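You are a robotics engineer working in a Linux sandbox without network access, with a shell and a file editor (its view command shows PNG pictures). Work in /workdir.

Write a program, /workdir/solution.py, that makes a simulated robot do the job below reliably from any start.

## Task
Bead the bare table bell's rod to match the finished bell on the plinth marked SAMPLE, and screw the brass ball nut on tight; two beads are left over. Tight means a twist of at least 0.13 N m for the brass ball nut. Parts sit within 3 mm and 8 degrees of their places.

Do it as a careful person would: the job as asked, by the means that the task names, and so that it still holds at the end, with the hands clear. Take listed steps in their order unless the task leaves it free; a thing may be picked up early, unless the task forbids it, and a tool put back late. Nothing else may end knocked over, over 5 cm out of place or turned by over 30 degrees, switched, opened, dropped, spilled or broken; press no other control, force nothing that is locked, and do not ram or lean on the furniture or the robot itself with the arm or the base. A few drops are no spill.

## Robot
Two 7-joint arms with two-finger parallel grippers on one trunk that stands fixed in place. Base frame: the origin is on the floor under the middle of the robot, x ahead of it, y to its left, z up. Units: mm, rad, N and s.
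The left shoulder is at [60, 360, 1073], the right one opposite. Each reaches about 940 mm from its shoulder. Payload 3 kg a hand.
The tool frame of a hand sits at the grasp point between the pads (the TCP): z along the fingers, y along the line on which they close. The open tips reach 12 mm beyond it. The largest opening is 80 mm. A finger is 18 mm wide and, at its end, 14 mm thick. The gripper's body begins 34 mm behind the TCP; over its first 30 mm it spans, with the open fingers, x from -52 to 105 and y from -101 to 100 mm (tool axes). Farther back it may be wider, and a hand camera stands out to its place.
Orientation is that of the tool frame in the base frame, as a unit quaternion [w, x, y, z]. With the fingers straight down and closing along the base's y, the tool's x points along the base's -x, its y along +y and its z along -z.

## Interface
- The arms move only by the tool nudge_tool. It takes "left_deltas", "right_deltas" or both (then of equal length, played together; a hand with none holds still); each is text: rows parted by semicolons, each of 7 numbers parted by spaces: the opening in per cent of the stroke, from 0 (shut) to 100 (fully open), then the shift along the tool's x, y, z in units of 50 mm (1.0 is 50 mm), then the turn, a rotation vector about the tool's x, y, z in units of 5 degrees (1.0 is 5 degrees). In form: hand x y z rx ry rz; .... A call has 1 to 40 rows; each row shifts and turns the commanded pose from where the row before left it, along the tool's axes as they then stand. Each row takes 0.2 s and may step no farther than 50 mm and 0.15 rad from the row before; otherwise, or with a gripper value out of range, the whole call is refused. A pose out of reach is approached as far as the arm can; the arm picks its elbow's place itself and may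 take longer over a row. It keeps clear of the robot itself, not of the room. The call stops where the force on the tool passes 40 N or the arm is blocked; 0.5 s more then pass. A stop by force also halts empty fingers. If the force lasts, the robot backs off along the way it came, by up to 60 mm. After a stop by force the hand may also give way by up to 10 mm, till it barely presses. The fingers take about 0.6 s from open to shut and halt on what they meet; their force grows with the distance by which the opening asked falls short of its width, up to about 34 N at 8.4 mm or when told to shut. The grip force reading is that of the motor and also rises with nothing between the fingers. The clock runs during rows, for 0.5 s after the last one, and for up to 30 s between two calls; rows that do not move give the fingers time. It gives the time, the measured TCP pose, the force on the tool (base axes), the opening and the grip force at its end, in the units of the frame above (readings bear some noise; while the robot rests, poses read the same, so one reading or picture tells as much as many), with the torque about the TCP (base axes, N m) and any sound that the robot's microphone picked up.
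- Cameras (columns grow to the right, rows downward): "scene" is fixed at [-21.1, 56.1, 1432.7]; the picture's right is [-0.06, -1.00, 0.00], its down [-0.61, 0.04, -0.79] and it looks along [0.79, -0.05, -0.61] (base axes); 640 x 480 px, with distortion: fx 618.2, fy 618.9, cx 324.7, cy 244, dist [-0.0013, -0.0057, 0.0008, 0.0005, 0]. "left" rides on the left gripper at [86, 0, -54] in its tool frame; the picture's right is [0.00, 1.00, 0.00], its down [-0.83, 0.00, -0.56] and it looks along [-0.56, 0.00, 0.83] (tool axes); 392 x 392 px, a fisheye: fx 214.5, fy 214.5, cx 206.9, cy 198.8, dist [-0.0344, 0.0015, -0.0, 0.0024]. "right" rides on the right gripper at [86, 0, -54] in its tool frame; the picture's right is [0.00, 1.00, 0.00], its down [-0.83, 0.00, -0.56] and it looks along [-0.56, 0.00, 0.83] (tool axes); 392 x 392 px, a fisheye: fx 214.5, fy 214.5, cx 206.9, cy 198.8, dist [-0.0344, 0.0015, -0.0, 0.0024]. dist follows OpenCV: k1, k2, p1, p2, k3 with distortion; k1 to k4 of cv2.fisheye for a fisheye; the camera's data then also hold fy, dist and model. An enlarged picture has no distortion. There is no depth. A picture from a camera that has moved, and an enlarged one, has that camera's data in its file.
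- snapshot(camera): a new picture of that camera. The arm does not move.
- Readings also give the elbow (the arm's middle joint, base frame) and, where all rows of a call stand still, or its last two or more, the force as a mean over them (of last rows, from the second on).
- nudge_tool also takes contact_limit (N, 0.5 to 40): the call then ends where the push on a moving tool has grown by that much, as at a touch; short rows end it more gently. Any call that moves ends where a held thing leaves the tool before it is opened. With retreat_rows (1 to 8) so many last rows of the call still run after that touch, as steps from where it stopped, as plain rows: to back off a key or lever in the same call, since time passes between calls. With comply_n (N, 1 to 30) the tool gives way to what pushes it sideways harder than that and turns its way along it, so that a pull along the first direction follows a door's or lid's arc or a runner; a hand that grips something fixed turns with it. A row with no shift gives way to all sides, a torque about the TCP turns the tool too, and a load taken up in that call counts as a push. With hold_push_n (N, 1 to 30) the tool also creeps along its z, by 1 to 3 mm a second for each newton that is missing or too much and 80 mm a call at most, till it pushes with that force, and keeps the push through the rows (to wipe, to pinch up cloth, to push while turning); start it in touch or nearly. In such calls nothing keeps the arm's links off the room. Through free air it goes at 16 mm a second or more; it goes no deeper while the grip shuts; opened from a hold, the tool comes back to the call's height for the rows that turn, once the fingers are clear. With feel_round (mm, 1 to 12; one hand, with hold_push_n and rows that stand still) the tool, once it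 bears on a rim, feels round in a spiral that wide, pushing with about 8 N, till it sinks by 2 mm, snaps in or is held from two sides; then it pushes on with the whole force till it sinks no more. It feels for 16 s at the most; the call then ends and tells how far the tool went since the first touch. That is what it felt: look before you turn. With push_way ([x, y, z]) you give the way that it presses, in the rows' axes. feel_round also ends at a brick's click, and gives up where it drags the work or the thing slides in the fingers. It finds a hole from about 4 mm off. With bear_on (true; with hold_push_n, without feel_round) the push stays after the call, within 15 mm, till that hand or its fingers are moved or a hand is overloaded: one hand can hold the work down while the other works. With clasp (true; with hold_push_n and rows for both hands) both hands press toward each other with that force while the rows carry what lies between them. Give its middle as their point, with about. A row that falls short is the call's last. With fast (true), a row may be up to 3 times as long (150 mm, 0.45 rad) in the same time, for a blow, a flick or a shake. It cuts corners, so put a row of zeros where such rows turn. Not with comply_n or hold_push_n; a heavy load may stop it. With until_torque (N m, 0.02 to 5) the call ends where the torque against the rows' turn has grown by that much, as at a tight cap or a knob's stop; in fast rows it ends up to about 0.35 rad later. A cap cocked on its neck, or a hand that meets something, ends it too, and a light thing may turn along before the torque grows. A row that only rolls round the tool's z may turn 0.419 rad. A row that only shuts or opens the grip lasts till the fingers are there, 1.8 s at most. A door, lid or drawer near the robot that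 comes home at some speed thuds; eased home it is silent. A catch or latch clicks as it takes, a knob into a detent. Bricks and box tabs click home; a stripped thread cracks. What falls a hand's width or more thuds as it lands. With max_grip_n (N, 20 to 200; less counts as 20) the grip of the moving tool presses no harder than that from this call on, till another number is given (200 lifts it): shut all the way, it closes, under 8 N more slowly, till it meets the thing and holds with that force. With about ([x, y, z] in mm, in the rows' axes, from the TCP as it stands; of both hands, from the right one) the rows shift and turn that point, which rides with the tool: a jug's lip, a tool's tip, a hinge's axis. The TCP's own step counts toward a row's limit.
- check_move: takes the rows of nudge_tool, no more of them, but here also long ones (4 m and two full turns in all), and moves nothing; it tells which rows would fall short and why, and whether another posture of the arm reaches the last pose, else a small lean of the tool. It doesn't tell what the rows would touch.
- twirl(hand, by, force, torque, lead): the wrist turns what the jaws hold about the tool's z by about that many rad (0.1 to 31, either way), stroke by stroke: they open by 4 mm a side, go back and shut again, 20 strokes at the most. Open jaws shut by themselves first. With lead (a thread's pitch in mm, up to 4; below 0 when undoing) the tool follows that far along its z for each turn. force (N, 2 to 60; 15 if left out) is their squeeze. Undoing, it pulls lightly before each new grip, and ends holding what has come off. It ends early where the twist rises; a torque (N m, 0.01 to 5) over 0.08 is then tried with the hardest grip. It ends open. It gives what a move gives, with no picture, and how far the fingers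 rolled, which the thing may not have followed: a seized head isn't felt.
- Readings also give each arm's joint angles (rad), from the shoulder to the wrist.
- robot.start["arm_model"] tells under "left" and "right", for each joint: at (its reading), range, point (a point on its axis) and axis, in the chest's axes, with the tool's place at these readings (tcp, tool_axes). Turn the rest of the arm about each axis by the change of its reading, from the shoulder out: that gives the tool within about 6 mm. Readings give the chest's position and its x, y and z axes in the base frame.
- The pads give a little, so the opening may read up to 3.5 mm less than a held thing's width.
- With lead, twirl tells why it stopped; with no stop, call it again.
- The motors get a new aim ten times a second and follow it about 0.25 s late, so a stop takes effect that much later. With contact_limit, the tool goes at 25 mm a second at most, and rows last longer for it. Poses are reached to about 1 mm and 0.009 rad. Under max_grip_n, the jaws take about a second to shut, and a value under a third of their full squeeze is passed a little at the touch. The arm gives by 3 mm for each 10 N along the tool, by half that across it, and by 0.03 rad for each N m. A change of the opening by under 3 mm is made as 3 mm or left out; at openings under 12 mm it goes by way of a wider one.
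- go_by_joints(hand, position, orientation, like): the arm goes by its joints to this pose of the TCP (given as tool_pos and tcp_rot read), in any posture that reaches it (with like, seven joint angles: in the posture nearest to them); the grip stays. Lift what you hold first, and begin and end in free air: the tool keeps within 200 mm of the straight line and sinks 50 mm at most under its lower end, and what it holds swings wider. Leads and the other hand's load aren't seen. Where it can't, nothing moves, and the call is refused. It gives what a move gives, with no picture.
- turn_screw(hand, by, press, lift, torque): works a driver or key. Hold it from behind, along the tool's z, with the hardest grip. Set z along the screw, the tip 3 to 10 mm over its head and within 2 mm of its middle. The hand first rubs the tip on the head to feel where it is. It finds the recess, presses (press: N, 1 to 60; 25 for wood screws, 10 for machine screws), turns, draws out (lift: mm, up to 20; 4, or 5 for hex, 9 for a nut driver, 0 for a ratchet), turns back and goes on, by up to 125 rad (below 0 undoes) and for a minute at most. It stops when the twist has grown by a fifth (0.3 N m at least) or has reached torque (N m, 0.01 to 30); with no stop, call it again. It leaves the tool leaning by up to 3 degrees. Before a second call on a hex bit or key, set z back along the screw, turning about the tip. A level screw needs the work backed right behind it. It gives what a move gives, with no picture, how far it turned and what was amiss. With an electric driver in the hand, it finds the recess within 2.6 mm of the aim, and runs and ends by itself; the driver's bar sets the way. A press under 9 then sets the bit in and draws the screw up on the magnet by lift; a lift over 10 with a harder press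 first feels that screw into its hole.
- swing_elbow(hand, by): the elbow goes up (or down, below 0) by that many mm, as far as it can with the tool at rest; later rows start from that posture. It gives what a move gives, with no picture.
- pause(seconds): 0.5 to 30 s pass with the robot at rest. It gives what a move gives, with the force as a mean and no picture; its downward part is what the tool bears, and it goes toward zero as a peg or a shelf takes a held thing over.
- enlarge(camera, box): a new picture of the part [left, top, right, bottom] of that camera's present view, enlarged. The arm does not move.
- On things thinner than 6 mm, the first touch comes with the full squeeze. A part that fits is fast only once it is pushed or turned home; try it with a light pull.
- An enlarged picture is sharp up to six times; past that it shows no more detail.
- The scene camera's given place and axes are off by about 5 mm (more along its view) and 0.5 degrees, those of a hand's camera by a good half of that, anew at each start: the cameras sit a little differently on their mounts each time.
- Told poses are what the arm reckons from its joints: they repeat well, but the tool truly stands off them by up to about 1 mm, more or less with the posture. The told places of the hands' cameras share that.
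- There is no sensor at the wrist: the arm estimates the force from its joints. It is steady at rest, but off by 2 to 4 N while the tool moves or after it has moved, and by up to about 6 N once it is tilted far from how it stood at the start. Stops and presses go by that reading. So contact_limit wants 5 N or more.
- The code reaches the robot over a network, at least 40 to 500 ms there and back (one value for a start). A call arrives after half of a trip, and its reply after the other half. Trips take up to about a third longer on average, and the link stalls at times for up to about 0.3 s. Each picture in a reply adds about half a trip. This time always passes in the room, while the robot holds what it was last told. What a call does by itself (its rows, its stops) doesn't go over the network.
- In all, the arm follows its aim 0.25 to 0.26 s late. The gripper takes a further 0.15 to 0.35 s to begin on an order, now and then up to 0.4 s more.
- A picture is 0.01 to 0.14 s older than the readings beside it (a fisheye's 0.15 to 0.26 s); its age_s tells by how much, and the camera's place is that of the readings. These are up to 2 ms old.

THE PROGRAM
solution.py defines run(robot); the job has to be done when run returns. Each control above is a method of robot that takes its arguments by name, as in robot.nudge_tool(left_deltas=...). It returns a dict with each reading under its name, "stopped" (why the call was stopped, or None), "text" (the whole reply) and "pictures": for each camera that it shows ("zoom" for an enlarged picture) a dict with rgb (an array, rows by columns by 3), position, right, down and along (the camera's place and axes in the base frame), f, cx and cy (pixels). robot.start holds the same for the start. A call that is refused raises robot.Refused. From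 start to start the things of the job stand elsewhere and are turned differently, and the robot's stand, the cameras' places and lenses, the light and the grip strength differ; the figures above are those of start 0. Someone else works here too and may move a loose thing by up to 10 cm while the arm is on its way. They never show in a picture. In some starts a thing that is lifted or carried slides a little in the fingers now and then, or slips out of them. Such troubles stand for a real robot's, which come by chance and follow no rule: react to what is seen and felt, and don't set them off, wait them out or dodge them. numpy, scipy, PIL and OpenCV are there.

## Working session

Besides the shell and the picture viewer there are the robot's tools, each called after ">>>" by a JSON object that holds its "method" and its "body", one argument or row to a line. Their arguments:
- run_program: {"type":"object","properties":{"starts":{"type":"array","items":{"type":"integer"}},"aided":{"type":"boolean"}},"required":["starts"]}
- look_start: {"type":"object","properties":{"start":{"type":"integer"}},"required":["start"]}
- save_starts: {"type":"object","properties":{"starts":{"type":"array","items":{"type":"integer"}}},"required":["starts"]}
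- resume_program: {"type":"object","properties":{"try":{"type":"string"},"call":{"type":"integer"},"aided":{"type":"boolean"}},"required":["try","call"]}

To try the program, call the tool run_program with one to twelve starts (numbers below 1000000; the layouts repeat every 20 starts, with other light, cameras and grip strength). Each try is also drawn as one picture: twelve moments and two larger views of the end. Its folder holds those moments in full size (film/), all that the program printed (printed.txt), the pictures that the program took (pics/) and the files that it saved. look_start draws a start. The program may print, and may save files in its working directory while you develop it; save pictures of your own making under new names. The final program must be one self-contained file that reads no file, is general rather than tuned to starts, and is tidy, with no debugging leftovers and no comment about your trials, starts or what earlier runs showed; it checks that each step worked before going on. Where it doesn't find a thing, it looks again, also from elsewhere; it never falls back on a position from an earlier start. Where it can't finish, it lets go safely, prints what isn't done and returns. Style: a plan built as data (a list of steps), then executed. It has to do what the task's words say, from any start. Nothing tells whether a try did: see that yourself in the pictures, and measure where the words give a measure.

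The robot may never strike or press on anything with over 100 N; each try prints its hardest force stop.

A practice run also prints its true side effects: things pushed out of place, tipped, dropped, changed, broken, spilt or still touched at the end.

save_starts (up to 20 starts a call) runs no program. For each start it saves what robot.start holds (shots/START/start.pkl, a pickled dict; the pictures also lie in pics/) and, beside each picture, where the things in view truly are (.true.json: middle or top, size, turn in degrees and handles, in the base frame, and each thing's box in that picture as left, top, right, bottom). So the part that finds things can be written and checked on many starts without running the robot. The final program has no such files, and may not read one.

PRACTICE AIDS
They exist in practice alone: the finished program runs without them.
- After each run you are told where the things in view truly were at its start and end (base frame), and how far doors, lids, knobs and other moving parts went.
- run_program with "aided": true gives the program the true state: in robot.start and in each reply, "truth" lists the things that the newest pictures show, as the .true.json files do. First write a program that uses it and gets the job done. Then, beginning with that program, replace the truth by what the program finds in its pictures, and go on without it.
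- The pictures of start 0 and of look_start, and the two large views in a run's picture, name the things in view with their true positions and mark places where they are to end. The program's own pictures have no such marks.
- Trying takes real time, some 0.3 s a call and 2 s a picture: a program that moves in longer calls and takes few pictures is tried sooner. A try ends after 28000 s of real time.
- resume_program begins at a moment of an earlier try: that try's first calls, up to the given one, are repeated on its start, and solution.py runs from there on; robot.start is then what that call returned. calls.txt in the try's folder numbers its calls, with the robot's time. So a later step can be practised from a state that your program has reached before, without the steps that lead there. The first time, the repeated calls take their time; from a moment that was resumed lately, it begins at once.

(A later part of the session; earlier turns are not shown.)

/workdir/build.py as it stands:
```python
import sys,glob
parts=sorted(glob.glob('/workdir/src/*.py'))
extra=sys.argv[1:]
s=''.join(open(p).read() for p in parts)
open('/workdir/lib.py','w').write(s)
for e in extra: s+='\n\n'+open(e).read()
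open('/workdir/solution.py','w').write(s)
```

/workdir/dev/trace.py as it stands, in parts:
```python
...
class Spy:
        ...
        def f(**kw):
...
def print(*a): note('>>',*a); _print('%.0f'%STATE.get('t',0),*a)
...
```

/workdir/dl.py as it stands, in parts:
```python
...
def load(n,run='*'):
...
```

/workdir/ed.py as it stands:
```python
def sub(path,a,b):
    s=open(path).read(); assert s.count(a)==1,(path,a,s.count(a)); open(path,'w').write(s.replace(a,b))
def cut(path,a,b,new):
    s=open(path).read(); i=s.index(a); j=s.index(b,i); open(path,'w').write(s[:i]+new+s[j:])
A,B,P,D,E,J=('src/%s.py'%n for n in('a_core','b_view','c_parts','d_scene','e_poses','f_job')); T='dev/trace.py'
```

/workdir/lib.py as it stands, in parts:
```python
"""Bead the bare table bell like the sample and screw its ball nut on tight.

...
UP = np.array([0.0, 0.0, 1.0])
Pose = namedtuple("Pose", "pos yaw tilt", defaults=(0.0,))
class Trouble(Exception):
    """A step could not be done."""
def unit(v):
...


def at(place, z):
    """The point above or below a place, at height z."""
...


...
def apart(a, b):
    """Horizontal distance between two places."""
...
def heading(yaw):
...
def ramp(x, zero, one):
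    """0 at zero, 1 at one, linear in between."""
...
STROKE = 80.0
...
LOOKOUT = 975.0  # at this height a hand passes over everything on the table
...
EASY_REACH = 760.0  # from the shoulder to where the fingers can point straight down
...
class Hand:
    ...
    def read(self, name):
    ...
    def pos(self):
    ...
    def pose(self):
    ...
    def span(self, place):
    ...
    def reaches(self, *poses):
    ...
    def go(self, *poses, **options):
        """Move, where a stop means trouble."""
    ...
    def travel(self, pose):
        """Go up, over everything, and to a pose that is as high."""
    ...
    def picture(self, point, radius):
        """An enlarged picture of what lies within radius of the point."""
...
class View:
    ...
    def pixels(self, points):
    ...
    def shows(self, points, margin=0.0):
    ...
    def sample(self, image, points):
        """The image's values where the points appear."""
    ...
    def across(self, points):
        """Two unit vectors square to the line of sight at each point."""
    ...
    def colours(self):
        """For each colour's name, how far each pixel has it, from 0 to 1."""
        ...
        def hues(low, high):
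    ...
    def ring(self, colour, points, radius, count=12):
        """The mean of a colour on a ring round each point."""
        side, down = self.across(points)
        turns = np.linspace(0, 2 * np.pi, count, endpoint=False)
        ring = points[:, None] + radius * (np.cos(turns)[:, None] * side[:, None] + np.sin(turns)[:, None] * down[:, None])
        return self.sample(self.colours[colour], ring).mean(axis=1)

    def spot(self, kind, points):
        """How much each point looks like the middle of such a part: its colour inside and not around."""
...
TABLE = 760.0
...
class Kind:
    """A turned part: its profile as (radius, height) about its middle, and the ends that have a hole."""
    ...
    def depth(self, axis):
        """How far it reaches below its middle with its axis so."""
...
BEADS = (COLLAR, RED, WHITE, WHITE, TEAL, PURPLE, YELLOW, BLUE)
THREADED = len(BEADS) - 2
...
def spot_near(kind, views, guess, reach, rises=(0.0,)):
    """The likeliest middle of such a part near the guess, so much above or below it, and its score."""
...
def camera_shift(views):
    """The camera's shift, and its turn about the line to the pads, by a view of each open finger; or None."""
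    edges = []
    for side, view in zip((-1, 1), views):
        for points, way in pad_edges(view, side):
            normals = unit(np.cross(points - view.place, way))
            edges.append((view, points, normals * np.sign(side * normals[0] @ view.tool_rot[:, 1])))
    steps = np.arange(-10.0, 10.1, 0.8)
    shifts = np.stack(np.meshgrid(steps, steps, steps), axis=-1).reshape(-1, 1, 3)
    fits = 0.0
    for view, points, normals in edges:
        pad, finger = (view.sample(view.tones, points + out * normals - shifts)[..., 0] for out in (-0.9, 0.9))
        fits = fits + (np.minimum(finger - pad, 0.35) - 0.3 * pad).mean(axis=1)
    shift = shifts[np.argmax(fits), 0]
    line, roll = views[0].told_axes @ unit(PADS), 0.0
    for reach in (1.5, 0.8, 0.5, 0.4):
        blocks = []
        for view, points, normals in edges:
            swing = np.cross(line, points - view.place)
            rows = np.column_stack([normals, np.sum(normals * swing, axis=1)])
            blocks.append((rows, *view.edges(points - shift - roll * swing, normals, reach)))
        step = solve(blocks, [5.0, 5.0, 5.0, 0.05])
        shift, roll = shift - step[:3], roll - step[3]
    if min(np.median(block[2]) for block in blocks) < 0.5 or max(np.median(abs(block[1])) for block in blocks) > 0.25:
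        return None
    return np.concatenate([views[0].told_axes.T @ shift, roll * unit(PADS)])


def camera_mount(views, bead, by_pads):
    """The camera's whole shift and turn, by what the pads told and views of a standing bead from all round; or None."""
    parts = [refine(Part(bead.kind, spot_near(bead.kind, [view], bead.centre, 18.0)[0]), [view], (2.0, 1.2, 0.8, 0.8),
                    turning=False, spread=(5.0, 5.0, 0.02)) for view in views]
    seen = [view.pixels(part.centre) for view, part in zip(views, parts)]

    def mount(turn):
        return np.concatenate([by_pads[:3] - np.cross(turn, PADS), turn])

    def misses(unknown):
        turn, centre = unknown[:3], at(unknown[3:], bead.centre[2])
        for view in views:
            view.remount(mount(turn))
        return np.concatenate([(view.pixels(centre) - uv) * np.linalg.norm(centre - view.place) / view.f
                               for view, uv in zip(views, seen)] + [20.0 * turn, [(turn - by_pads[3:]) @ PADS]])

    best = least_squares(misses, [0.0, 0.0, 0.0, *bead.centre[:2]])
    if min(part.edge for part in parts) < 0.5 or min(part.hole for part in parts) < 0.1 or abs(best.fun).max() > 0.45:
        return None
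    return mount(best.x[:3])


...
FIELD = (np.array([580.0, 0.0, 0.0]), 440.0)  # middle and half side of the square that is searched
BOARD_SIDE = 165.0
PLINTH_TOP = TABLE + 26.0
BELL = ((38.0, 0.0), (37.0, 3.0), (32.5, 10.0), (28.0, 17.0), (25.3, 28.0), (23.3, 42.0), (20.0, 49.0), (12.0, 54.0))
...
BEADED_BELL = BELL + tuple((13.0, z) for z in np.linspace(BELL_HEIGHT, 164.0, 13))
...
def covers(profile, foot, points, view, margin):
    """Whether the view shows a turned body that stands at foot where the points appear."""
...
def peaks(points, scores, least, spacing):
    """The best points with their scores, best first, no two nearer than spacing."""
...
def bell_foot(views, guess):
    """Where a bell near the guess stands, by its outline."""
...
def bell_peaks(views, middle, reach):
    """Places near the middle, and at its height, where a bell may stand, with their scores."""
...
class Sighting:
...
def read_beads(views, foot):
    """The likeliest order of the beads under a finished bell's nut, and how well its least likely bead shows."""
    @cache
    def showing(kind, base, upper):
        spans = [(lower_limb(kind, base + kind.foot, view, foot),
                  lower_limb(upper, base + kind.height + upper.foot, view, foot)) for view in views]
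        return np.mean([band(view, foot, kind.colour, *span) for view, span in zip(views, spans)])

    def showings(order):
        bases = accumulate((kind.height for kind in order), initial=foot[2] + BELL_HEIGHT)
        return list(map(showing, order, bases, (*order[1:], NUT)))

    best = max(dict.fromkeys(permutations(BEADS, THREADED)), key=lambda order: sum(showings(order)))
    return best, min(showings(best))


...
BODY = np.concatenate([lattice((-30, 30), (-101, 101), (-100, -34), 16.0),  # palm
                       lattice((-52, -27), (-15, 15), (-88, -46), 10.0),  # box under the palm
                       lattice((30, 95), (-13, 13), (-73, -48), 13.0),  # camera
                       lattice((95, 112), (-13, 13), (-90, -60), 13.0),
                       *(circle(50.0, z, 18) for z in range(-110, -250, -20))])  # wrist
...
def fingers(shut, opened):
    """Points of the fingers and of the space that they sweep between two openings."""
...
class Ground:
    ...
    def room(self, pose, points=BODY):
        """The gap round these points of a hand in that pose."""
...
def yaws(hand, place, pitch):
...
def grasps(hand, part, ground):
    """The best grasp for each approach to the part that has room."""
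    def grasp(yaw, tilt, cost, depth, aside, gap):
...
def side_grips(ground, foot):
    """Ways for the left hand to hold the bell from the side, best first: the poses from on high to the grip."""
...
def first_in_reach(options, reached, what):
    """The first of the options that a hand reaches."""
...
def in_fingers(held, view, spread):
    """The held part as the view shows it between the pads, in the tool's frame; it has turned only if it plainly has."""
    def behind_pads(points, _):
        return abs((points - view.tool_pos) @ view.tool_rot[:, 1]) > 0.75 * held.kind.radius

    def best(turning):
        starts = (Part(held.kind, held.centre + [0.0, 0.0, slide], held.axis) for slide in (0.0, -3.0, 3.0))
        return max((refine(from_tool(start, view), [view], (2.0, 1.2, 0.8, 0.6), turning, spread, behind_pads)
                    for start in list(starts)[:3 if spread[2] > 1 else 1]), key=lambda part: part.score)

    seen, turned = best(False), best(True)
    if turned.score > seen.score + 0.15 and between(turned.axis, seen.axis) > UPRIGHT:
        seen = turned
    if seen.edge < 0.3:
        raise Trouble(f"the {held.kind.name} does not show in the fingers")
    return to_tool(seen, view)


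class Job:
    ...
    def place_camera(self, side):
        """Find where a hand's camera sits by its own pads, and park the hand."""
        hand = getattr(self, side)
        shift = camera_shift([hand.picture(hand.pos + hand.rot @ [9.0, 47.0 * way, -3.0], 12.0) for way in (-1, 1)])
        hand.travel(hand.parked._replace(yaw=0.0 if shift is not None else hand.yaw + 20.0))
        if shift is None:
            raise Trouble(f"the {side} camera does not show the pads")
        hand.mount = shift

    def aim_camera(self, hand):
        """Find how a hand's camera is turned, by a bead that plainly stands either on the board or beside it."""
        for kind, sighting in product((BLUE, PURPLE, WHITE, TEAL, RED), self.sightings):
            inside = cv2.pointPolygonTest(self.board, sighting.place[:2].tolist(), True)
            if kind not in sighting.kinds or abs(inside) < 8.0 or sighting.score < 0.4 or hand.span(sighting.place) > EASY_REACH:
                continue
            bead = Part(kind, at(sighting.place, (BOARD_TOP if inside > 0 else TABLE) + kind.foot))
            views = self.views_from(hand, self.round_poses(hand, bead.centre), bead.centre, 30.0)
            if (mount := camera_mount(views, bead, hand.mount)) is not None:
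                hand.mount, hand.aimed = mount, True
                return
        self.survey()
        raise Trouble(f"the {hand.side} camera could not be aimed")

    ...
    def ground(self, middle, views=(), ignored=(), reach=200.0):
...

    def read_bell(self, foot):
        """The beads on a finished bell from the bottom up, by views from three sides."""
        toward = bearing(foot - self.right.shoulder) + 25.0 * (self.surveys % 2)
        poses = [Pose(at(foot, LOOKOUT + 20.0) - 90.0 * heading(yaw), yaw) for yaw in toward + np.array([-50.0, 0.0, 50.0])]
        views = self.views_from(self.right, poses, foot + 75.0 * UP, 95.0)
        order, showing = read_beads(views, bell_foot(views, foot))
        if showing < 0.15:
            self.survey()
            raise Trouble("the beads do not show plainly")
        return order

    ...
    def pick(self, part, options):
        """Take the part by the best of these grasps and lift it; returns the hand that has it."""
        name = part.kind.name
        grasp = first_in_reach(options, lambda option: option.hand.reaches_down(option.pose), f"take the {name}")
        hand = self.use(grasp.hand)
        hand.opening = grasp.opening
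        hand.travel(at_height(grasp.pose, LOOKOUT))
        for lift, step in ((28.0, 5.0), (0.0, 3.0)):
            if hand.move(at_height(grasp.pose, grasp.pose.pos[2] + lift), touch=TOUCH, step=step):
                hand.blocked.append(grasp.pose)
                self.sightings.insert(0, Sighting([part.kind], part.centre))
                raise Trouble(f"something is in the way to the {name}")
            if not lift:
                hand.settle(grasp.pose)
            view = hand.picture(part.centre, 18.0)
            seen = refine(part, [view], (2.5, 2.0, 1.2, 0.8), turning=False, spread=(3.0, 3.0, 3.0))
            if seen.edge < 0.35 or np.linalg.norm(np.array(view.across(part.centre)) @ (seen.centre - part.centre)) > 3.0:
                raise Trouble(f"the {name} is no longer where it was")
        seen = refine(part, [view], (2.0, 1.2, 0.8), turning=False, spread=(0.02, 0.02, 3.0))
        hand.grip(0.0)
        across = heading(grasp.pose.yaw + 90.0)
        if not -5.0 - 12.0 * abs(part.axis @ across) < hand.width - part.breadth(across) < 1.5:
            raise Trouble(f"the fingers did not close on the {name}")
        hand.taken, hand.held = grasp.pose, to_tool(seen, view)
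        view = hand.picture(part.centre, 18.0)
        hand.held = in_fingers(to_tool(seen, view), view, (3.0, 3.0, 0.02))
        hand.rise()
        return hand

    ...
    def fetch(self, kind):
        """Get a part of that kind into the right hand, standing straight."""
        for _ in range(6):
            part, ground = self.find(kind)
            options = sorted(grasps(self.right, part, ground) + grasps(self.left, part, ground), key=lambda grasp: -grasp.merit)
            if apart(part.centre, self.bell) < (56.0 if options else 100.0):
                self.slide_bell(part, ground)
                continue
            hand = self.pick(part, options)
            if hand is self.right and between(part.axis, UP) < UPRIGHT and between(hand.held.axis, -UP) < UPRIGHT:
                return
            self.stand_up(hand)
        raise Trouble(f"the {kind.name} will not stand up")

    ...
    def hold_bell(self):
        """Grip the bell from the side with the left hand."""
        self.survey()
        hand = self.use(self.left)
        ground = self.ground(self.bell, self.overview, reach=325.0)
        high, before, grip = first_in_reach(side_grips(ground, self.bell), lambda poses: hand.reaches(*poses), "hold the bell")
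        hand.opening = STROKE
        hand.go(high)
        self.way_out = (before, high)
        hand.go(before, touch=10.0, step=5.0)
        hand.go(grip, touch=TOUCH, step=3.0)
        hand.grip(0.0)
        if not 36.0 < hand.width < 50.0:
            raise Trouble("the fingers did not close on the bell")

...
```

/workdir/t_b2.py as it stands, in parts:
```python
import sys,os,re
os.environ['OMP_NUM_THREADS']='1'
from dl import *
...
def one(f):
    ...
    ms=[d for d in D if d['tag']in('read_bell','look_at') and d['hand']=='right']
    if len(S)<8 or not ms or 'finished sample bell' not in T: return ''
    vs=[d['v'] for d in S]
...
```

```bash
cd /workdir; python3 - <<'E'
from ed import *
sub(D,"steps = np.arange(-10.0, 10.1, 0.8)","steps = np.arange(-12.0, 12.1, 0.8)")
sub(D,"min(part.hole for part in parts) < 0.1 ","min(part.hole for part in parts) < 0.07 ")
E
cat t_mg.py; python3 t_mg.py 024 028 031 035; grep -h -B3 "no longer where" runs/0{24,28,31,35}_start*/log.txt | cut -c1-170
```

```text
import sys,glob,re,numpy as np,collections
V=collections.defaultdict(list)
for r in sys.argv[1:]:
  for f in glob.glob('runs/%s_start*/log.txt'%r):
    st=f.split('start')[1].split('/')[0]
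    for l in open(f):
        m=re.search(r'(refine|in_fingers) <(\w+) (\w+).* e([\d.]+) h',l)
        if m: V[m[1]+' '+m[2]+' '+m[3]].append((float(m[4]),st))
        m=re.search(r'read_beads.*\], ([\d.]+)\]',l)
        if m: V['read'].append((float(m[1]),st))
        m=re.search(r'bell_scores <thread \[([\d.]+)',l)
        if m: V['bell'].append((float(m[1]),st))
        m=re.search(r'offer <(\w+) ([\d.-]+)',l)
        if m: V['offer '+m[1]].append((float(m[2]),st))
        if 'camera_mount' in l: V['mount'].append((0. if 'None' in l else 1.,st))
for k in sorted(V):
    a=sorted(V[k]); print('%-28s n%3d med %.2f max %.2f low '%(k,len(a),a[len(a)//2][0],a[-1][0]),' '.join('%.2f(%s)'%x for x in a[:5]))
bell                         n133 med 0.88 max 1.00 low  0.77(52) 0.79(4) 0.80(25) 0.80(41) 0.81(25)
in_fingers offer ball        n 20 med 0.89 max 0.99 low  0.56(7) 0.65(43) 0.72(53) 0.75(38) 0.82(4)
in_fingers offer brass       n 23 med 0.88 max 0.96 low  0.73(42) 0.76(7) 0.79(8) 0.80(22) 0.84(0)
in_fingers offer red         n 23 med 0.73 max 0.86 low  0.52(43) 0.62(0) 0.66(22) 0.68(32) 0.68(37)
in_fingers offer teal        n 22 med 0.64 max 0.80 low  0.49(43) 0.54(37) 0.55(0) 0.57(8) 0.58(38)
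in_fingers offer white       n 44 med 0.91 max 0.99 low  0.57(52) 0.64(0) 0.65(4) 0.68(52) 0.70(4)
in_fingers offer yellow      n 21 med 0.93 max 0.97 low  0.68(52) 0.74(4) 0.81(25) 0.88(30) 0.89(38)
in_fingers pick ball         n 25 med 0.96 max 0.99 low  0.49(43) 0.89(33) 0.90(52) 0.91(4) 0.91(6)
in_fingers pick brass        n 28 med 0.82 max 0.99 low  0.50(37) 0.62(8) 0.66(33) 0.71(9) 0.72(42)
in_fingers pick red          n 36 med 0.68 max 0.82 low  0.48(39) 0.54(52) 0.57(38) 0.59(0) 0.59(41)
in_fingers pick teal         n 33 med 0.64 max 0.92 low  0.42(41) 0.45(37) 0.47(51) 0.49(33) 0.49(52)
in_fingers pick white        n 50 med 0.95 max 0.99 low  0.36(52) 0.79(4) 0.83(52) 0.85(30) 0.87(52)
in_fingers pick yellow       n 26 med 0.95 max 0.97 low  0.70(53) 0.81(53) 0.82(33) 0.85(35) 0.88(25)
mount                        n 46 med 1.00 max 1.00 low  0.00(38) 0.00(38) 0.00(7) 1.00(0) 1.00(0)
offer start_nut              n 20 med 2.94 max 3.58 low  2.51(37) 2.62(8) 2.72(22) 2.74(4) 2.76(9)
offer thread                 n133 med 6.03 max 7.09 low  5.05(4) 5.08(6) 5.15(39) 5.21(38) 5.22(25)
read                         n 46 med 0.57 max 0.78 low  0.22(33) 0.29(33) 0.33(7) 0.34(21) 0.35(8)
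refine find_rod rod          n153 med 0.89 max 0.97 low  0.64(37) 0.69(37) 0.74(37) 0.75(37) 0.75(37)
refine on_rod ball           n 61 med 0.87 max 0.94 low  0.81(35) 0.81(6) 0.81(6) 0.82(33) 0.82(4)
refine on_rod brass          n 23 med 0.45 max 0.53 low  0.40(0) 0.41(39) 0.41(41) 0.41(43) 0.42(31)
refine on_rod red            n 23 med 0.71 max 0.79 low  0.63(0) 0.66(41) 0.67(52) 0.68(37) 0.69(39)
refine on_rod teal           n 22 med 0.64 max 0.69 low  0.53(39) 0.56(22) 0.58(41) 0.59(35) 0.59(52)
refine on_rod white          n 44 med 0.83 max 0.90 low  0.73(43) 0.74(0) 0.74(32) 0.77(43) 0.78(0)
refine on_rod yellow         n 21 med 0.84 max 0.89 low  0.82(25) 0.82(33) 0.82(4) 0.83(22) 0.83(37)
refine pick ball             n 65 med 0.88 max 0.97 low  0.28(43) 0.32(25) 0.42(25) 0.44(8) 0.45(52)
refine pick brass            n 83 med 0.69 max 0.96 low  0.03(7) 0.10(51) 0.29(33) 0.34(33) 0.41(52)
refine pick red              n 92 med 0.66 max 0.94 low  0.00(31) 0.03(8) 0.11(38) 0.37(8) 0.40(35)
refine pick teal             n 88 med 0.64 max 0.85 low  0.34(52) 0.36(41) 0.38(41) 0.43(52) 0.46(33)
refine pick white            n128 med 0.89 max 0.98 low  0.01(43) 0.02(34) 0.30(52) 0.36(25) 0.37(43)
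refine pick yellow           n 67 med 0.87 max 0.99 low  0.37(25) 0.47(25) 0.51(33) 0.53(4) 0.54(25)
 218.2 #42 fit <look_at ball nut c[505.39 222.79 765.01] a[-0. -0.  1.] lean0 e0.66 h0.00 
 218.2 #42 first_in_reach <pick [8.95, P([505.34 222.78 773.5 ] y210 t0), 32.00] 
 234.4 #43 refine <pick brass collar c[505.34 222.78 764.96] a[0. 0. 1.] lean0 e0.03 h-0.15 
 234.4 #43 >> thread bead 1: the brass collar is no longer where it was
--
 237.9 #48 fit <look_at red bead c[708.48 105.91 769.66] a[ 0. -0.  1.] lean0 e0.63 h0.28 
 237.9 #48 first_in_reach <pick [10.60, P([708.48 105.91 774.  ] y46 t0), 35.40] 
 251.4 #49 refine <pick red bead c[708.48 105.91 770.8 ] a[-0.  0.  1.] lean0 e0.03 h-0.15 
 251.4 #49 >> thread bead 2: the red bead is no longer where it was
--
 221.6 #54 fit <look_at red bead c[781.18 217.33 769.62] a[-0. -0.  1.] lean0 e0.73 h0.28 
 221.6 #54 first_in_reach <pick [10.60, P([781.18 217.33 774.  ] y56 t0), 35.40] 
 233.5 #55 refine <pick red bead c[781.18 217.33 770.99] a[0. 0. 1.] lean0 e0.00 h-0.12 
 233.5 #55 >> thread bead 2: the red bead is no longer where it was
--
 150.1 #36 fit <look_at ball nut c[608.97  56.6  767.66] a[ 0.11  0.1  -0.99] lean8 e0.60 h0.28 
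 150.1 #36 first_in_reach <pick [-0.02, P([609.06  53.09 776.19] y93 t25), 32.00] (1.5s)
 168.1 #37 refine <pick brass collar c[608.9   55.72 770.52] a[ 0.03 -0.43  0.9 ] lean25 e0.29 h0.28 
 168.1 #37 >> thread bead 1: the brass collar is no longer where it was
--
 261.1 #60 fit <look_at white disc c[574.41 -16.46 764.59] a[0. 0. 1.] lean0 e0.79 h0.28 
 261.1 #60 first_in_reach <pick [8.89, P([574.41 -16.46 773.5 ] y-4 t0), 31.00] 
 272.7 #61 refine <pick white disc c[574.41 -16.46 764.83] a[-0. -0.  1.] lean0 e0.02 h-0.09 
 272.7 #61 >> thread bead 3: the white disc is no longer where it was
--
 563.8 #111 first_in_reach <pick [4.69, left, P([592.76 265.8  773.5 ] y-160 t0), 31.00] 
 571.3 #111 joints left [-1.689, 0.396, 1.868, 2.267, -0.443, 1.037, -2.45] -> [-0.464, -0.604, 0.0, 2.625, 0.002, 1.121, -0.466] [379.9, 520.3, 1080.0]
 585.6 #112 refine <pick white disc c[593.44 265.33 765.  ] a[0. 0. 1.] lean0 e0.01 h-0.20 
 585.6 #112 >> thread bead 5: the white disc is no longer where it was
--
 139.8 #30 first_in_reach <pick [12.67, right, P([560.02  44.03 773.5 ] y181 t0), 32.00] (1.6s)
 149.9 #30 joints right [-0.22, 0.244, 0.901, 1.946, -0.223, 1.052, -2.606] -> [-0.463, -0.609, -0.002, 2.63, 0.003, 1.117, -0.463] [379.6, -519.0, 1079.5]
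 166.1 #31 refine <pick brass collar c[558.83  43.57 765.  ] a[-0. -0.  1.] lean0 e0.10 h-0.21 
 166.1 #31 >> thread bead 1: the brass collar is no longer where it was
--
 385.0 #72 fit <look_at red bead c[579.65 199.39 779.08] a[-0.07  0.    1.  ] lean4 e0.90 h0.29 
 385.0 #72 first_in_reach <pick [14.34, right, P([579.65 199.39 782.  ] y-13 t0), 35.40] (1.8s)
 398.9 #73 refine <pick red bead c[581.85 198.44 775.15] a[-0.  0.  1.] lean0 e0.11 h-0.12 
 398.9 #73 >> thread bead 2: the red bead is no longer where it was
```

```bash
cd /workdir; python3 - <<'E'
from ed import *
sub(J,"if seen.edge < 0.35 or","if seen.edge < 0.22 or")
sub(J,"    if seen.edge < 0.3:\n","    if seen.edge < 0.25:\n")
E
python3 build.py dev/trace.py
cat > t_rb.py <<'E'
import sys,os,re,inspect
os.environ['OMP_NUM_THREADS']='1'
from dl import *
from lib import *
from multiprocessing import Pool
np.set_printoptions(precision=2,suppress=True,linewidth=200)
exec(inspect.getsource(read_beads).replace("    return best, min(showings(best))","    o=sorted(dict.fromkeys(permutations(BEADS, THREADED)), key=lambda order: -sum(showings(order)))\n    return best, np.array(showings(best)), sum(showings(best))-sum(showings(o[1])), o[1]"))
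def one(f):
    run=f.split('/')[1][:3]; st=int(f.split('start')[1])
    try: D=load(st,run)
    except Exception as e: return ''
    R=[d for d in D if d['tag']=='read_bell']; out=''
    for j in range(0,len(R),3):
        vs=[d['v'] for d in R[j:j+3]]; T={t['name']:t['centre'] for d in R[j:j+3] for t in d['truth'] or []}
        if not T: continue
        foot=at(T['finished sample bell'],PLINTH_TOP) if j==0 else at(T.get('bare table bell',[0,0]),TABLE)
        b,s,m,o=read_beads(vs,bell_foot(vs,foot)); out+=' %s %s m%.2f %s |'%(''.join(k.name[0] for k in b),s,m,''.join(k.name[0] for k in o))
    return '%s %d'%(run,st)+out
fs=[f for a in sys.argv[1:] for f in sorted(glob.glob('runs/%s_start*'%a))]
with Pool(2) as p:
    for o in p.imap(one,fs):
        if o: print(o)
E
python3 t_rb.py 024 028 031 032 034 035 036
```

```text
024 0 brwtwy [0.92 0.85 0.75 0.77 0.74 0.82] m0.67 brwtpy | brwtwy [0.93 0.79 0.74 0.61 0.7  0.88] m0.61 brwpwy |
024 4 brwtwy [0.9  0.84 0.72 0.59 0.68 0.82] m0.59 brwpwy | brwtwy [0.81 0.83 0.66 0.6  0.64 0.89] m0.60 brwpwy |
024 6 brwtwy [0.92 0.85 0.73 0.78 0.72 0.85] m0.66 brwtpy | brwtwy [0.93 0.81 0.78 0.75 0.74 0.87] m0.72 brwtby |
024 7 brwtwy [0.89 0.86 0.69 0.58 0.71 0.83] m0.58 brwpwy | brwtwy [0.91 0.82 0.61 0.44 0.65 0.88] m0.44 brwpwy |
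024 8 brwtwy [0.93 0.83 0.69 0.56 0.69 0.86] m0.54 yrwtwb | brwtwy [0.88 0.84 0.58 0.52 0.6  0.9 ] m0.52 brwpwy |
024 9 brwtwy [0.92 0.83 0.69 0.78 0.74 0.8 ] m0.59 yrwtwb | brwtwy [0.88 0.81 0.69 0.56 0.67 0.87] m0.56 brwpwy |
028 21 brwtwy [0.89 0.87 0.68 0.6  0.65 0.83] m0.57 brwtpy |
028 22 brwtwy [0.91 0.86 0.74 0.73 0.79 0.79] m0.67 yrwtwb | brwtwy [0.85 0.86 0.74 0.64 0.71 0.87] m0.64 brwpwy |
028 23 brwtwy [0.9  0.84 0.7  0.75 0.73 0.8 ] m0.60 yrwtwb |
028 25 brwtwy [0.91 0.84 0.74 0.79 0.72 0.78] m0.62 brwtpy | brwtwy [0.82 0.84 0.64 0.62 0.61 0.92] m0.62 brwtby |
028 31 brwtwy [0.92 0.85 0.7  0.77 0.67 0.8 ] m0.58 brwtby |
028 32 brwtwy [0.93 0.84 0.71 0.8  0.68 0.86] m0.64 brwtby |
028 33 brwtwy [0.94 0.85 0.63 0.72 0.64 0.8 ] m0.54 brwtpy | brwtwy [0.94 0.83 0.65 0.57 0.64 0.86] m0.57 brwpwy | brwtwy [0.92 0.83 0.64 0.58 0.61 0.88] m0.58 brwpwy |
028 34 brwtwy [0.91 0.84 0.66 0.61 0.71 0.83] m0.53 yrwtwb | brwtwy [0.88 0.81 0.6  0.52 0.64 0.92] m0.52 brwpwy |
031 41 brwtwy [0.92 0.85 0.76 0.59 0.73 0.83] m0.59 brwpwy |
031 42 brwtwy [0.92 0.83 0.74 0.63 0.77 0.82] m0.63 brwpwy | brwtwy [0.89 0.81 0.7  0.57 0.7  0.88] m0.57 brwpwy |
031 43 brwtwy [0.93 0.85 0.66 0.76 0.7  0.8 ] m0.55 yrwtwb | brwtwy [0.88 0.81 0.63 0.49 0.61 0.87] m0.49 brwpwy |
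031 51 brwtwy [0.92 0.86 0.78 0.8  0.79 0.8 ] m0.72 brwtpy | brwtwy [0.94 0.8  0.74 0.53 0.76 0.81] m0.53 brwpwy |
031 52 brwtwy [0.92 0.83 0.78 0.77 0.78 0.81] m0.67 yrwtwb | brwtwy [0.84 0.83 0.74 0.54 0.72 0.86] m0.54 brwpwy |
031 53 brwtwy [0.86 0.85 0.7  0.76 0.75 0.85] m0.70 brwtpy | brwtwy [0.87 0.84 0.72 0.6  0.73 0.91] m0.60 brwpwy |
032 60
032 64
032 67
032 69
034 70
034 75
034 76
034 77
035 30 brwtwy [0.91 0.86 0.6  0.67 0.63 0.84] m0.55 yrwtwb | brwtwy [0.87 0.83 0.64 0.65 0.62 0.9 ] m0.61 brwtby |
035 35 brwtwy [0.92 0.85 0.83 0.78 0.8  0.78] m0.72 brwtpy | brwtwy [0.93 0.81 0.78 0.46 0.74 0.86] m0.46 brwpwy |
035 36
035 37 brwtwy [0.94 0.85 0.72 0.72 0.72 0.81] m0.58 yrwtwb | brwtwy [0.89 0.83 0.79 0.55 0.74 0.83] m0.55 brwpwy |
035 38 brwtwy [0.87 0.83 0.65 0.66 0.71 0.83] m0.53 yrwtwb | brwtwy [0.86 0.8  0.63 0.59 0.67 0.88] m0.59 brwpwy |
035 39 brwtwy [0.92 0.83 0.76 0.64 0.72 0.83] m0.63 brwtpy | brwtwy [0.89 0.8  0.75 0.59 0.72 0.9 ] m0.59 brwpwy |
036 36 brwtwy [0.89 0.84 0.62 0.57 0.64 0.81] m0.54 brwtpy | bywrtp [0.58 0.32 0.05 0.   0.   0.08] m0.00 bywtrp |
036 54 brwtwy [0.92 0.87 0.75 0.69 0.8  0.8 ] m0.61 yrwtwb |
036 55 brwtwy [0.93 0.84 0.69 0.78 0.74 0.83] m0.63 yrwtwb |
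036 56 brwtwy [0.95 0.85 0.69 0.71 0.76 0.7 ] m0.39 yrwtwb |
036 57 brwtwy [0.93 0.84 0.7  0.72 0.72 0.84] m0.65 brwtpy |
036 58 brwtwy [0.86 0.85 0.6  0.67 0.69 0.85] m0.56 yrwtwb |
```

```bash
cd /workdir; awk 'length>120 {print FILENAME":"FNR": "length": "$0}' src/*.py; python3 - <<'E'
import ast,re
s=open('lib.py').read(); t=ast.parse(s); names=set()
for n in ast.walk(t):
    if isinstance(n,(ast.FunctionDef,ast.ClassDef)): names.add(n.name)
    if isinstance(n,ast.Name) and isinstance(n.ctx,ast.Store): names.add(n.id)
    if isinstance(n,ast.Attribute) and isinstance(n.ctx,ast.Store): names.add(n.attr)
    if isinstance(n,ast.alias): names.add(n.asname or n.name)
    if isinstance(n,ast.arg): names.add(n.arg)
print([k for k in names if len(re.findall(r'\b%s\b'%k,s))<2])
E
```

```text
src/a_core.py:259: 124:         self.go(self.pose._replace(pos=at(self.pos + 60.0 * unit(parked.pos - self.pos), max(self.pos[2], LOOKOUT + 65.0))))
src/b_view.py:89: 123:         maps["white"] = ramp(rich, 0.78, 0.58) * ramp(level, 0.16, 0.28) * (1 - hues(80, 330) * ramp(saturation, 0.1, 0.2))
src/b_view.py:98: 123:         ring = points[:, None] + radius * (np.cos(turns)[:, None] * side[:, None] + np.sin(turns)[:, None] * down[:, None])
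src/b_view.py:103: 122:         inside = self.ring(kind.colour, points, 0.5 * kind.radius, 8) + self.ring(kind.colour, points, 0.75 * kind.radius)
src/c_parts.py:60: 121: COLLAR = Kind("brass collar", "gold", ((11.0, -5.0), (11.0, 0.5), (10.2, 2.0), (8.0, 3.9), (4.5, 5.0)), reversible=False)
src/c_parts.py:95: 121:         return round(sum(self.kind.depth([np.sqrt(max(1 - along ** 2, 0.0)), 0.0, side * along]) for side in (-1, 1)), 1)
src/c_parts.py:195: 122:     """A part's score, less for one that hangs in the air and more for one that stands; a nut lies higher on its round."""
src/d_scene.py:87: 122:     found = [view.shows(points) & (view.sample(cv2.blur(view.colours[colour], (11, 11)), points) > 0.3) for view in views]
src/d_scene.py:147: 123:     return cv2.boxPoints((middle, (BOARD_SIDE, BOARD_SIDE), turn)) if abs(np.subtract(sides, 158.0)).max() < 12.0 else None
src/d_scene.py:165: 124:         shown = np.array([view.shows(points, 12) & ~np.any([covers(BEADED_BELL, foot, points, view, 2.0) for foot in bells],
src/d_scene.py:167: 124:         scores = np.max([sum(view.spot(kind, points) * seen for view, seen in zip(views, shown)) for kind in kinds], axis=0)
src/d_scene.py:251: 124:             cv2.fillConvexPoly(image, cv2.convexHull(np.round(np.clip(view.pixels(points), -1e4, 1e4)).astype(np.int32)), 0)
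src/d_scene.py:280: 122:             self.heights = np.where((bare.min(axis=0) < 0) & (bare.max(axis=0) <= 0), self.floor + rise + 1, self.heights)
src/d_scene.py:304: 130:         gap = min(np.linalg.norm(np.maximum(balls - top + 13.0 * UP, [-np.inf, -np.inf, 0.0]), axis=1).min() for top in self.tops)
src/e_poses.py:24: 129:     ways += [(yaw, tilt, extra + 12.0 + 0.1 * abs(tilt)) for yaw in yaws(hand, part.centre, 15.0) for tilt in (-20, -15, 15, 30)]
src/e_poses.py:89: 127:         room = min(*(ground.room(pose, points) for pose in (grip, before) for points in (BODY, fingers(STROKE, STROKE))), 12.0)
src/f_job.py:27: 121:     """The held part as the view shows it between the pads, in the tool's frame; it has turned only if it plainly has."""
src/f_job.py:72: 129:             if kind not in sighting.kinds or abs(inside) < 8.0 or sighting.score < 0.4 or hand.span(sighting.place) > EASY_REACH:
src/f_job.py:128: 127:         feet = [foot for foot, score in bell_peaks(views, self.bell, 130.0) if score > 0.6 and apart(foot, self.sample) > 70.0]
src/f_job.py:147: 124:         poses = [Pose(at(foot, LOOKOUT + 20.0) - 90.0 * heading(yaw), yaw) for yaw in toward + np.array([-50.0, 0.0, 50.0])]
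src/f_job.py:173: 122:             centre, score = spot_near(kind, close, at(sighting.place, TABLE + kind.foot), 18.0, np.arange(0.0, 25.0, 3.0))
src/f_job.py:219: 122:             if seen.edge < 0.22 or np.linalg.norm(np.array(view.across(part.centre)) @ (seen.centre - part.centre)) > 3.0:
src/f_job.py:259: 128:             options = sorted(grasps(self.right, part, ground) + grasps(self.left, part, ground), key=lambda grasp: -grasp.merit)
src/f_job.py:402: 127:         high, before, grip = first_in_reach(side_grips(ground, self.bell), lambda poses: hand.reaches(*poses), "hold the bell")
src/f_job.py:510: 123:     print("Not done: " + "; ".join(step.name for step in undone) if undone else "The bell is beaded and its nut is tight.")
[]
```

```bash
cd /workdir; python3 - <<'E'
from ed import *
sub(A,"        self.go(self.pose._replace(pos=at(self.pos + 60.0 * unit(parked.pos - self.pos), max(self.pos[2], LOOKOUT + 65.0))))\n",
"        inward = self.pos + 60.0 * unit(parked.pos - self.pos)\n        self.go(self.pose._replace(pos=at(inward, max(self.pos[2], LOOKOUT + 65.0))))\n")
sub(B,'''        maps["white"] = ramp(rich, 0.78, 0.58) * ramp(level, 0.16, 0.28) * (1 - hues(80, 330) * ramp(saturation, 0.1, 0.2))
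''','''        tinted = hues(80, 330) * ramp(saturation, 0.1, 0.2)
        maps["white"] = ramp(rich, 0.78, 0.58) * ramp(level, 0.16, 0.28) * (1 - tinted)
''')
sub(B,'''        turns = np.linspace(0, 2 * np.pi, count, endpoint=False)
        ring = points[:, None] + radius * (np.cos(turns)[:, None] * side[:, None] + np.sin(turns)[:, None] * down[:, None])
''','''        turns = np.linspace(0, 2 * np.pi, count, endpoint=False)[:, None]
        ring = points[:, None] + radius * (np.cos(turns) * side[:, None] + np.sin(turns) * down[:, None])
''')
sub(B,'''        inside = self.ring(kind.colour, points, 0.5 * kind.radius, 8) + self.ring(kind.colour, points, 0.75 * kind.radius)
        return inside / 2 - self.ring(kind.colour, points, 1.25 * kind.radius, 16)
''','''        inner, outer, around = (self.ring(kind.colour, points, share * kind.radius, count)
                                for share, count in ((0.5, 8), (0.75, 12), (1.25, 16)))
        return (inner + outer) / 2 - around
''')
sub(P,'''COLLAR = Kind("brass collar", "gold", ((11.0, -5.0), (11.0, 0.5), (10.2, 2.0), (8.0, 3.9), (4.5, 5.0)), reversible=False)
''','''DOMED = ((11.0, -5.0), (11.0, 0.5), (10.2, 2.0), (8.0, 3.9), (4.5, 5.0))
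COLLAR = Kind("brass collar", "gold", DOMED, reversible=False)
''')
sub(P,'''        return round(sum(self.kind.depth([np.sqrt(max(1 - along ** 2, 0.0)), 0.0, side * along]) for side in (-1, 1)), 1)
''','''        across = np.sqrt(max(1 - along ** 2, 0.0))
        return round(self.kind.depth([across, 0.0, along]) + self.kind.depth([across, 0.0, -along]), 1)
''')
sub(P,'''"""A part's score, less for one that hangs in the air and more for one that stands; a nut lies higher on its round."""''',
'''"""A part's score, less if it hangs in the air and more if it stands; a nut lies higher on its round."""''')
sub(D,'''    found = [view.shows(points) & (view.sample(cv2.blur(view.colours[colour], (11, 11)), points) > 0.3) for view in views]
''','''    found = [view.shows(points) & (view.sample(cv2.blur(view.colours[colour], (11, 11)), points) > 0.3)
             for view in views]
''')
sub(D,'''    return cv2.boxPoints((middle, (BOARD_SIDE, BOARD_SIDE), turn)) if abs(np.subtract(sides, 158.0)).max() < 12.0 else None
''','''    if abs(np.subtract(sides, FELT_SIDE)).max() >= 12.0:
        return None
    return cv2.boxPoints((middle, (BOARD_SIDE, BOARD_SIDE), turn))
''')
sub(D,"BOARD_SIDE = 165.0\n","BOARD_SIDE, FELT_SIDE = 165.0, 158.0\n")
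sub(D,'''        shown = np.array([view.shows(points, 12) & ~np.any([covers(BEADED_BELL, foot, points, view, 2.0) for foot in bells],
                                                           axis=0) for view in views])
        scores = np.max([sum(view.spot(kind, points) * seen for view, seen in zip(views, shown)) for kind in kinds], axis=0)
        found = peaks(points, scores / (shown.sum(axis=0) + 0.5), 0.22, 17.0)
''','''        hidden = np.any([[covers(BEADED_BELL, foot, points, view, 2.0) for view in views] for foot in bells], axis=0)
        shown = np.array([view.shows(points, 12) for view in views]) & ~hidden
        scores = [sum(view.spot(kind, points) * seen for view, seen in zip(views, shown)) for kind in kinds]
        found = peaks(points, np.max(scores, axis=0) / (shown.sum(axis=0) + 0.5), 0.22, 17.0)
''')
sub(D,'''            cv2.fillConvexPoly(image, cv2.convexHull(np.round(np.clip(view.pixels(points), -1e4, 1e4)).astype(np.int32)), 0)
''','''            corners = np.round(np.clip(view.pixels(points), -1e4, 1e4)).astype(np.int32)
            cv2.fillConvexPoly(image, cv2.convexHull(corners), 0)
''')
sub(D,'''            self.heights = np.where((bare.min(axis=0) < 0) & (bare.max(axis=0) <= 0), self.floor + rise + 1, self.heights)
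''','''            filled = (bare.min(axis=0) < 0) & (bare.max(axis=0) <= 0)
            self.heights = np.where(filled, self.floor + rise + 1, self.heights)
''')
sub(D,'''        gap = min(np.linalg.norm(np.maximum(balls - top + 13.0 * UP, [-np.inf, -np.inf, 0.0]), axis=1).min() for top in self.tops)
''','''        gap = min(np.linalg.norm(np.maximum(balls - top + 13.0 * UP, [-np.inf, -np.inf, 0.0]), axis=1).min()
                  for top in self.tops)
''')
sub(E,'''    ways += [(yaw, tilt, extra + 12.0 + 0.1 * abs(tilt)) for yaw in yaws(hand, part.centre, 15.0) for tilt in (-20, -15, 15, 30)]
''','''    ways += [(yaw, tilt, extra + 12.0 + 0.1 * abs(tilt))
             for yaw, tilt in product(yaws(hand, part.centre, 15.0), (-20, -15, 15, 30))]
''')
sub(E,'''        room = min(*(ground.room(pose, points) for pose in (grip, before) for points in (BODY, fingers(STROKE, STROKE))), 12.0)
''','''        room = min(12.0, *(ground.room(*case) for case in product((grip, before), (BODY, fingers(STROKE, STROKE)))))
''')
sub(J,'''"""The held part as the view shows it between the pads, in the tool's frame; it has turned only if it plainly has."""''',
'''"""The held part as the view shows it between the pads, in the tool's frame; only a plain turn counts."""''')
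sub(J,'''            if kind not in sighting.kinds or abs(inside) < 8.0 or sighting.score < 0.4 or hand.span(sighting.place) > EASY_REACH:
''','''            plain = kind in sighting.kinds and abs(inside) >= 8.0 and sighting.score >= 0.4
            if not plain or hand.span(sighting.place) > EASY_REACH:
''')
sub(J,'''        feet = [foot for foot, score in bell_peaks(views, self.bell, 130.0) if score > 0.6 and apart(foot, self.sample) > 70.0]
''','''        feet = [foot for foot, score in bell_peaks(views, self.bell, 130.0)
                if score > 0.6 and apart(foot, self.sample) > 70.0]
''')
sub(J,'''        poses = [Pose(at(foot, LOOKOUT + 20.0) - 90.0 * heading(yaw), yaw) for yaw in toward + np.array([-50.0, 0.0, 50.0])]
''','''        poses = [Pose(at(foot, LOOKOUT + 20.0) - 90.0 * heading(yaw), yaw) for yaw in (toward - 50, toward, toward + 50)]
''')
sub(J,'''            centre, score = spot_near(kind, close, at(sighting.place, TABLE + kind.foot), 18.0, np.arange(0.0, 25.0, 3.0))
''','''            centre, score = spot_near(kind, close, at(sighting.place, TABLE + kind.foot), 18.0, range(0, 25, 3))
''')
sub(J,'''            if seen.edge < 0.22 or np.linalg.norm(np.array(view.across(part.centre)) @ (seen.centre - part.centre)) > 3.0:
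''','''            moved = np.linalg.norm(np.array(view.across(part.centre)) @ (seen.centre - part.centre))
            if seen.edge < 0.22 or moved > 3.0:
''')
sub(J,'''            options = sorted(grasps(self.right, part, ground) + grasps(self.left, part, ground), key=lambda grasp: -grasp.merit)
''','''            options = grasps(self.right, part, ground) + grasps(self.left, part, ground)
''')
sub(J,'''            hand = self.pick(part, options)
''','''            hand = self.pick(part, sorted(options, key=lambda grasp: -grasp.merit))
''')
sub(J,'''        ground = self.ground(self.bell, self.overview, reach=325.0)
        high, before, grip = first_in_reach(side_grips(ground, self.bell), lambda poses: hand.reaches(*poses), "hold the bell")
''','''        options = side_grips(self.ground(self.bell, self.overview, reach=325.0), self.bell)
        high, before, grip = first_in_reach(options, lambda poses: hand.reaches(*poses), "hold the bell")
''')
sub(J,'''    print("Not done: " + "; ".join(step.name for step in undone) if undone else "The bell is beaded and its nut is tight.")
''','''    if undone:
        print("Not done:", "; ".join(step.name for step in undone))
    else:
        print("The bell is beaded like the sample and its nut is tight.")
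''')
cut(J,"        shift = camera_shift(","    def aim_camera",'''        mount = camera_shift([hand.picture(hand.pos + hand.rot @ [9.0, 47.0 * way, -3.0], 12.0) for way in (-1, 1)])
        hand.travel(hand.parked._replace(yaw=0.0 if mount is not None else hand.yaw + 20.0))
        if mount is None:
            raise Trouble(f"the {side} camera does not show the pads")
        hand.mount = mount

''')
E
python3 build.py dev/trace.py; awk 'length>120 {print FILENAME":"FNR": "length": "$0}' src/*.py; python3 t_b2.py 035; python3 t_cs.py | grep -c ok
```

```text
src/f_job.py:149: 121:         poses = [Pose(at(foot, LOOKOUT + 20.0) - 90.0 * heading(yaw), yaw) for yaw in (toward - 50, toward, toward + 50)]
035 30 L10  | 2.1 1.8 s 0.97 0.82 | 2.1 1.8 s 0.97 0.82 pairs [1.79 0.86]
035 35 L15  | 1.1 0.8 s 0.97 0.87 | 0.2 0.8 s 0.97 0.87 pairs [1.89 1.22]
035 37 L17  | 1.5 1.3 s 0.99 0.86 | 1.1 1.3 s 0.98 0.88 pairs [1.88]
035 38 L18  | 0.5 0.6 s 0.92 0.85 | 0.5 0.6 s 0.92 0.86 pairs [1.77]
035 39 L19  | 0.6 0.9 s 0.98 0.85 | 0.6 0.9 s 0.98 0.85 pairs [1.85 1.07]
78
```

```bash
cd /workdir; python3 - <<'E'
from ed import *
sub(J,'''        poses = [Pose(at(foot, LOOKOUT + 20.0) - 90.0 * heading(yaw), yaw) for yaw in (toward - 50, toward, toward + 50)]
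''','''        poses = [Pose(at(foot, LOOKOUT + 20.0) - 90.0 * heading(yaw), yaw) for yaw in toward + np.r_[-50, 0, 50]]
''')
E
python3 build.py dev/trace.py; cp -r src src_v037
```

```text
(no output)
```

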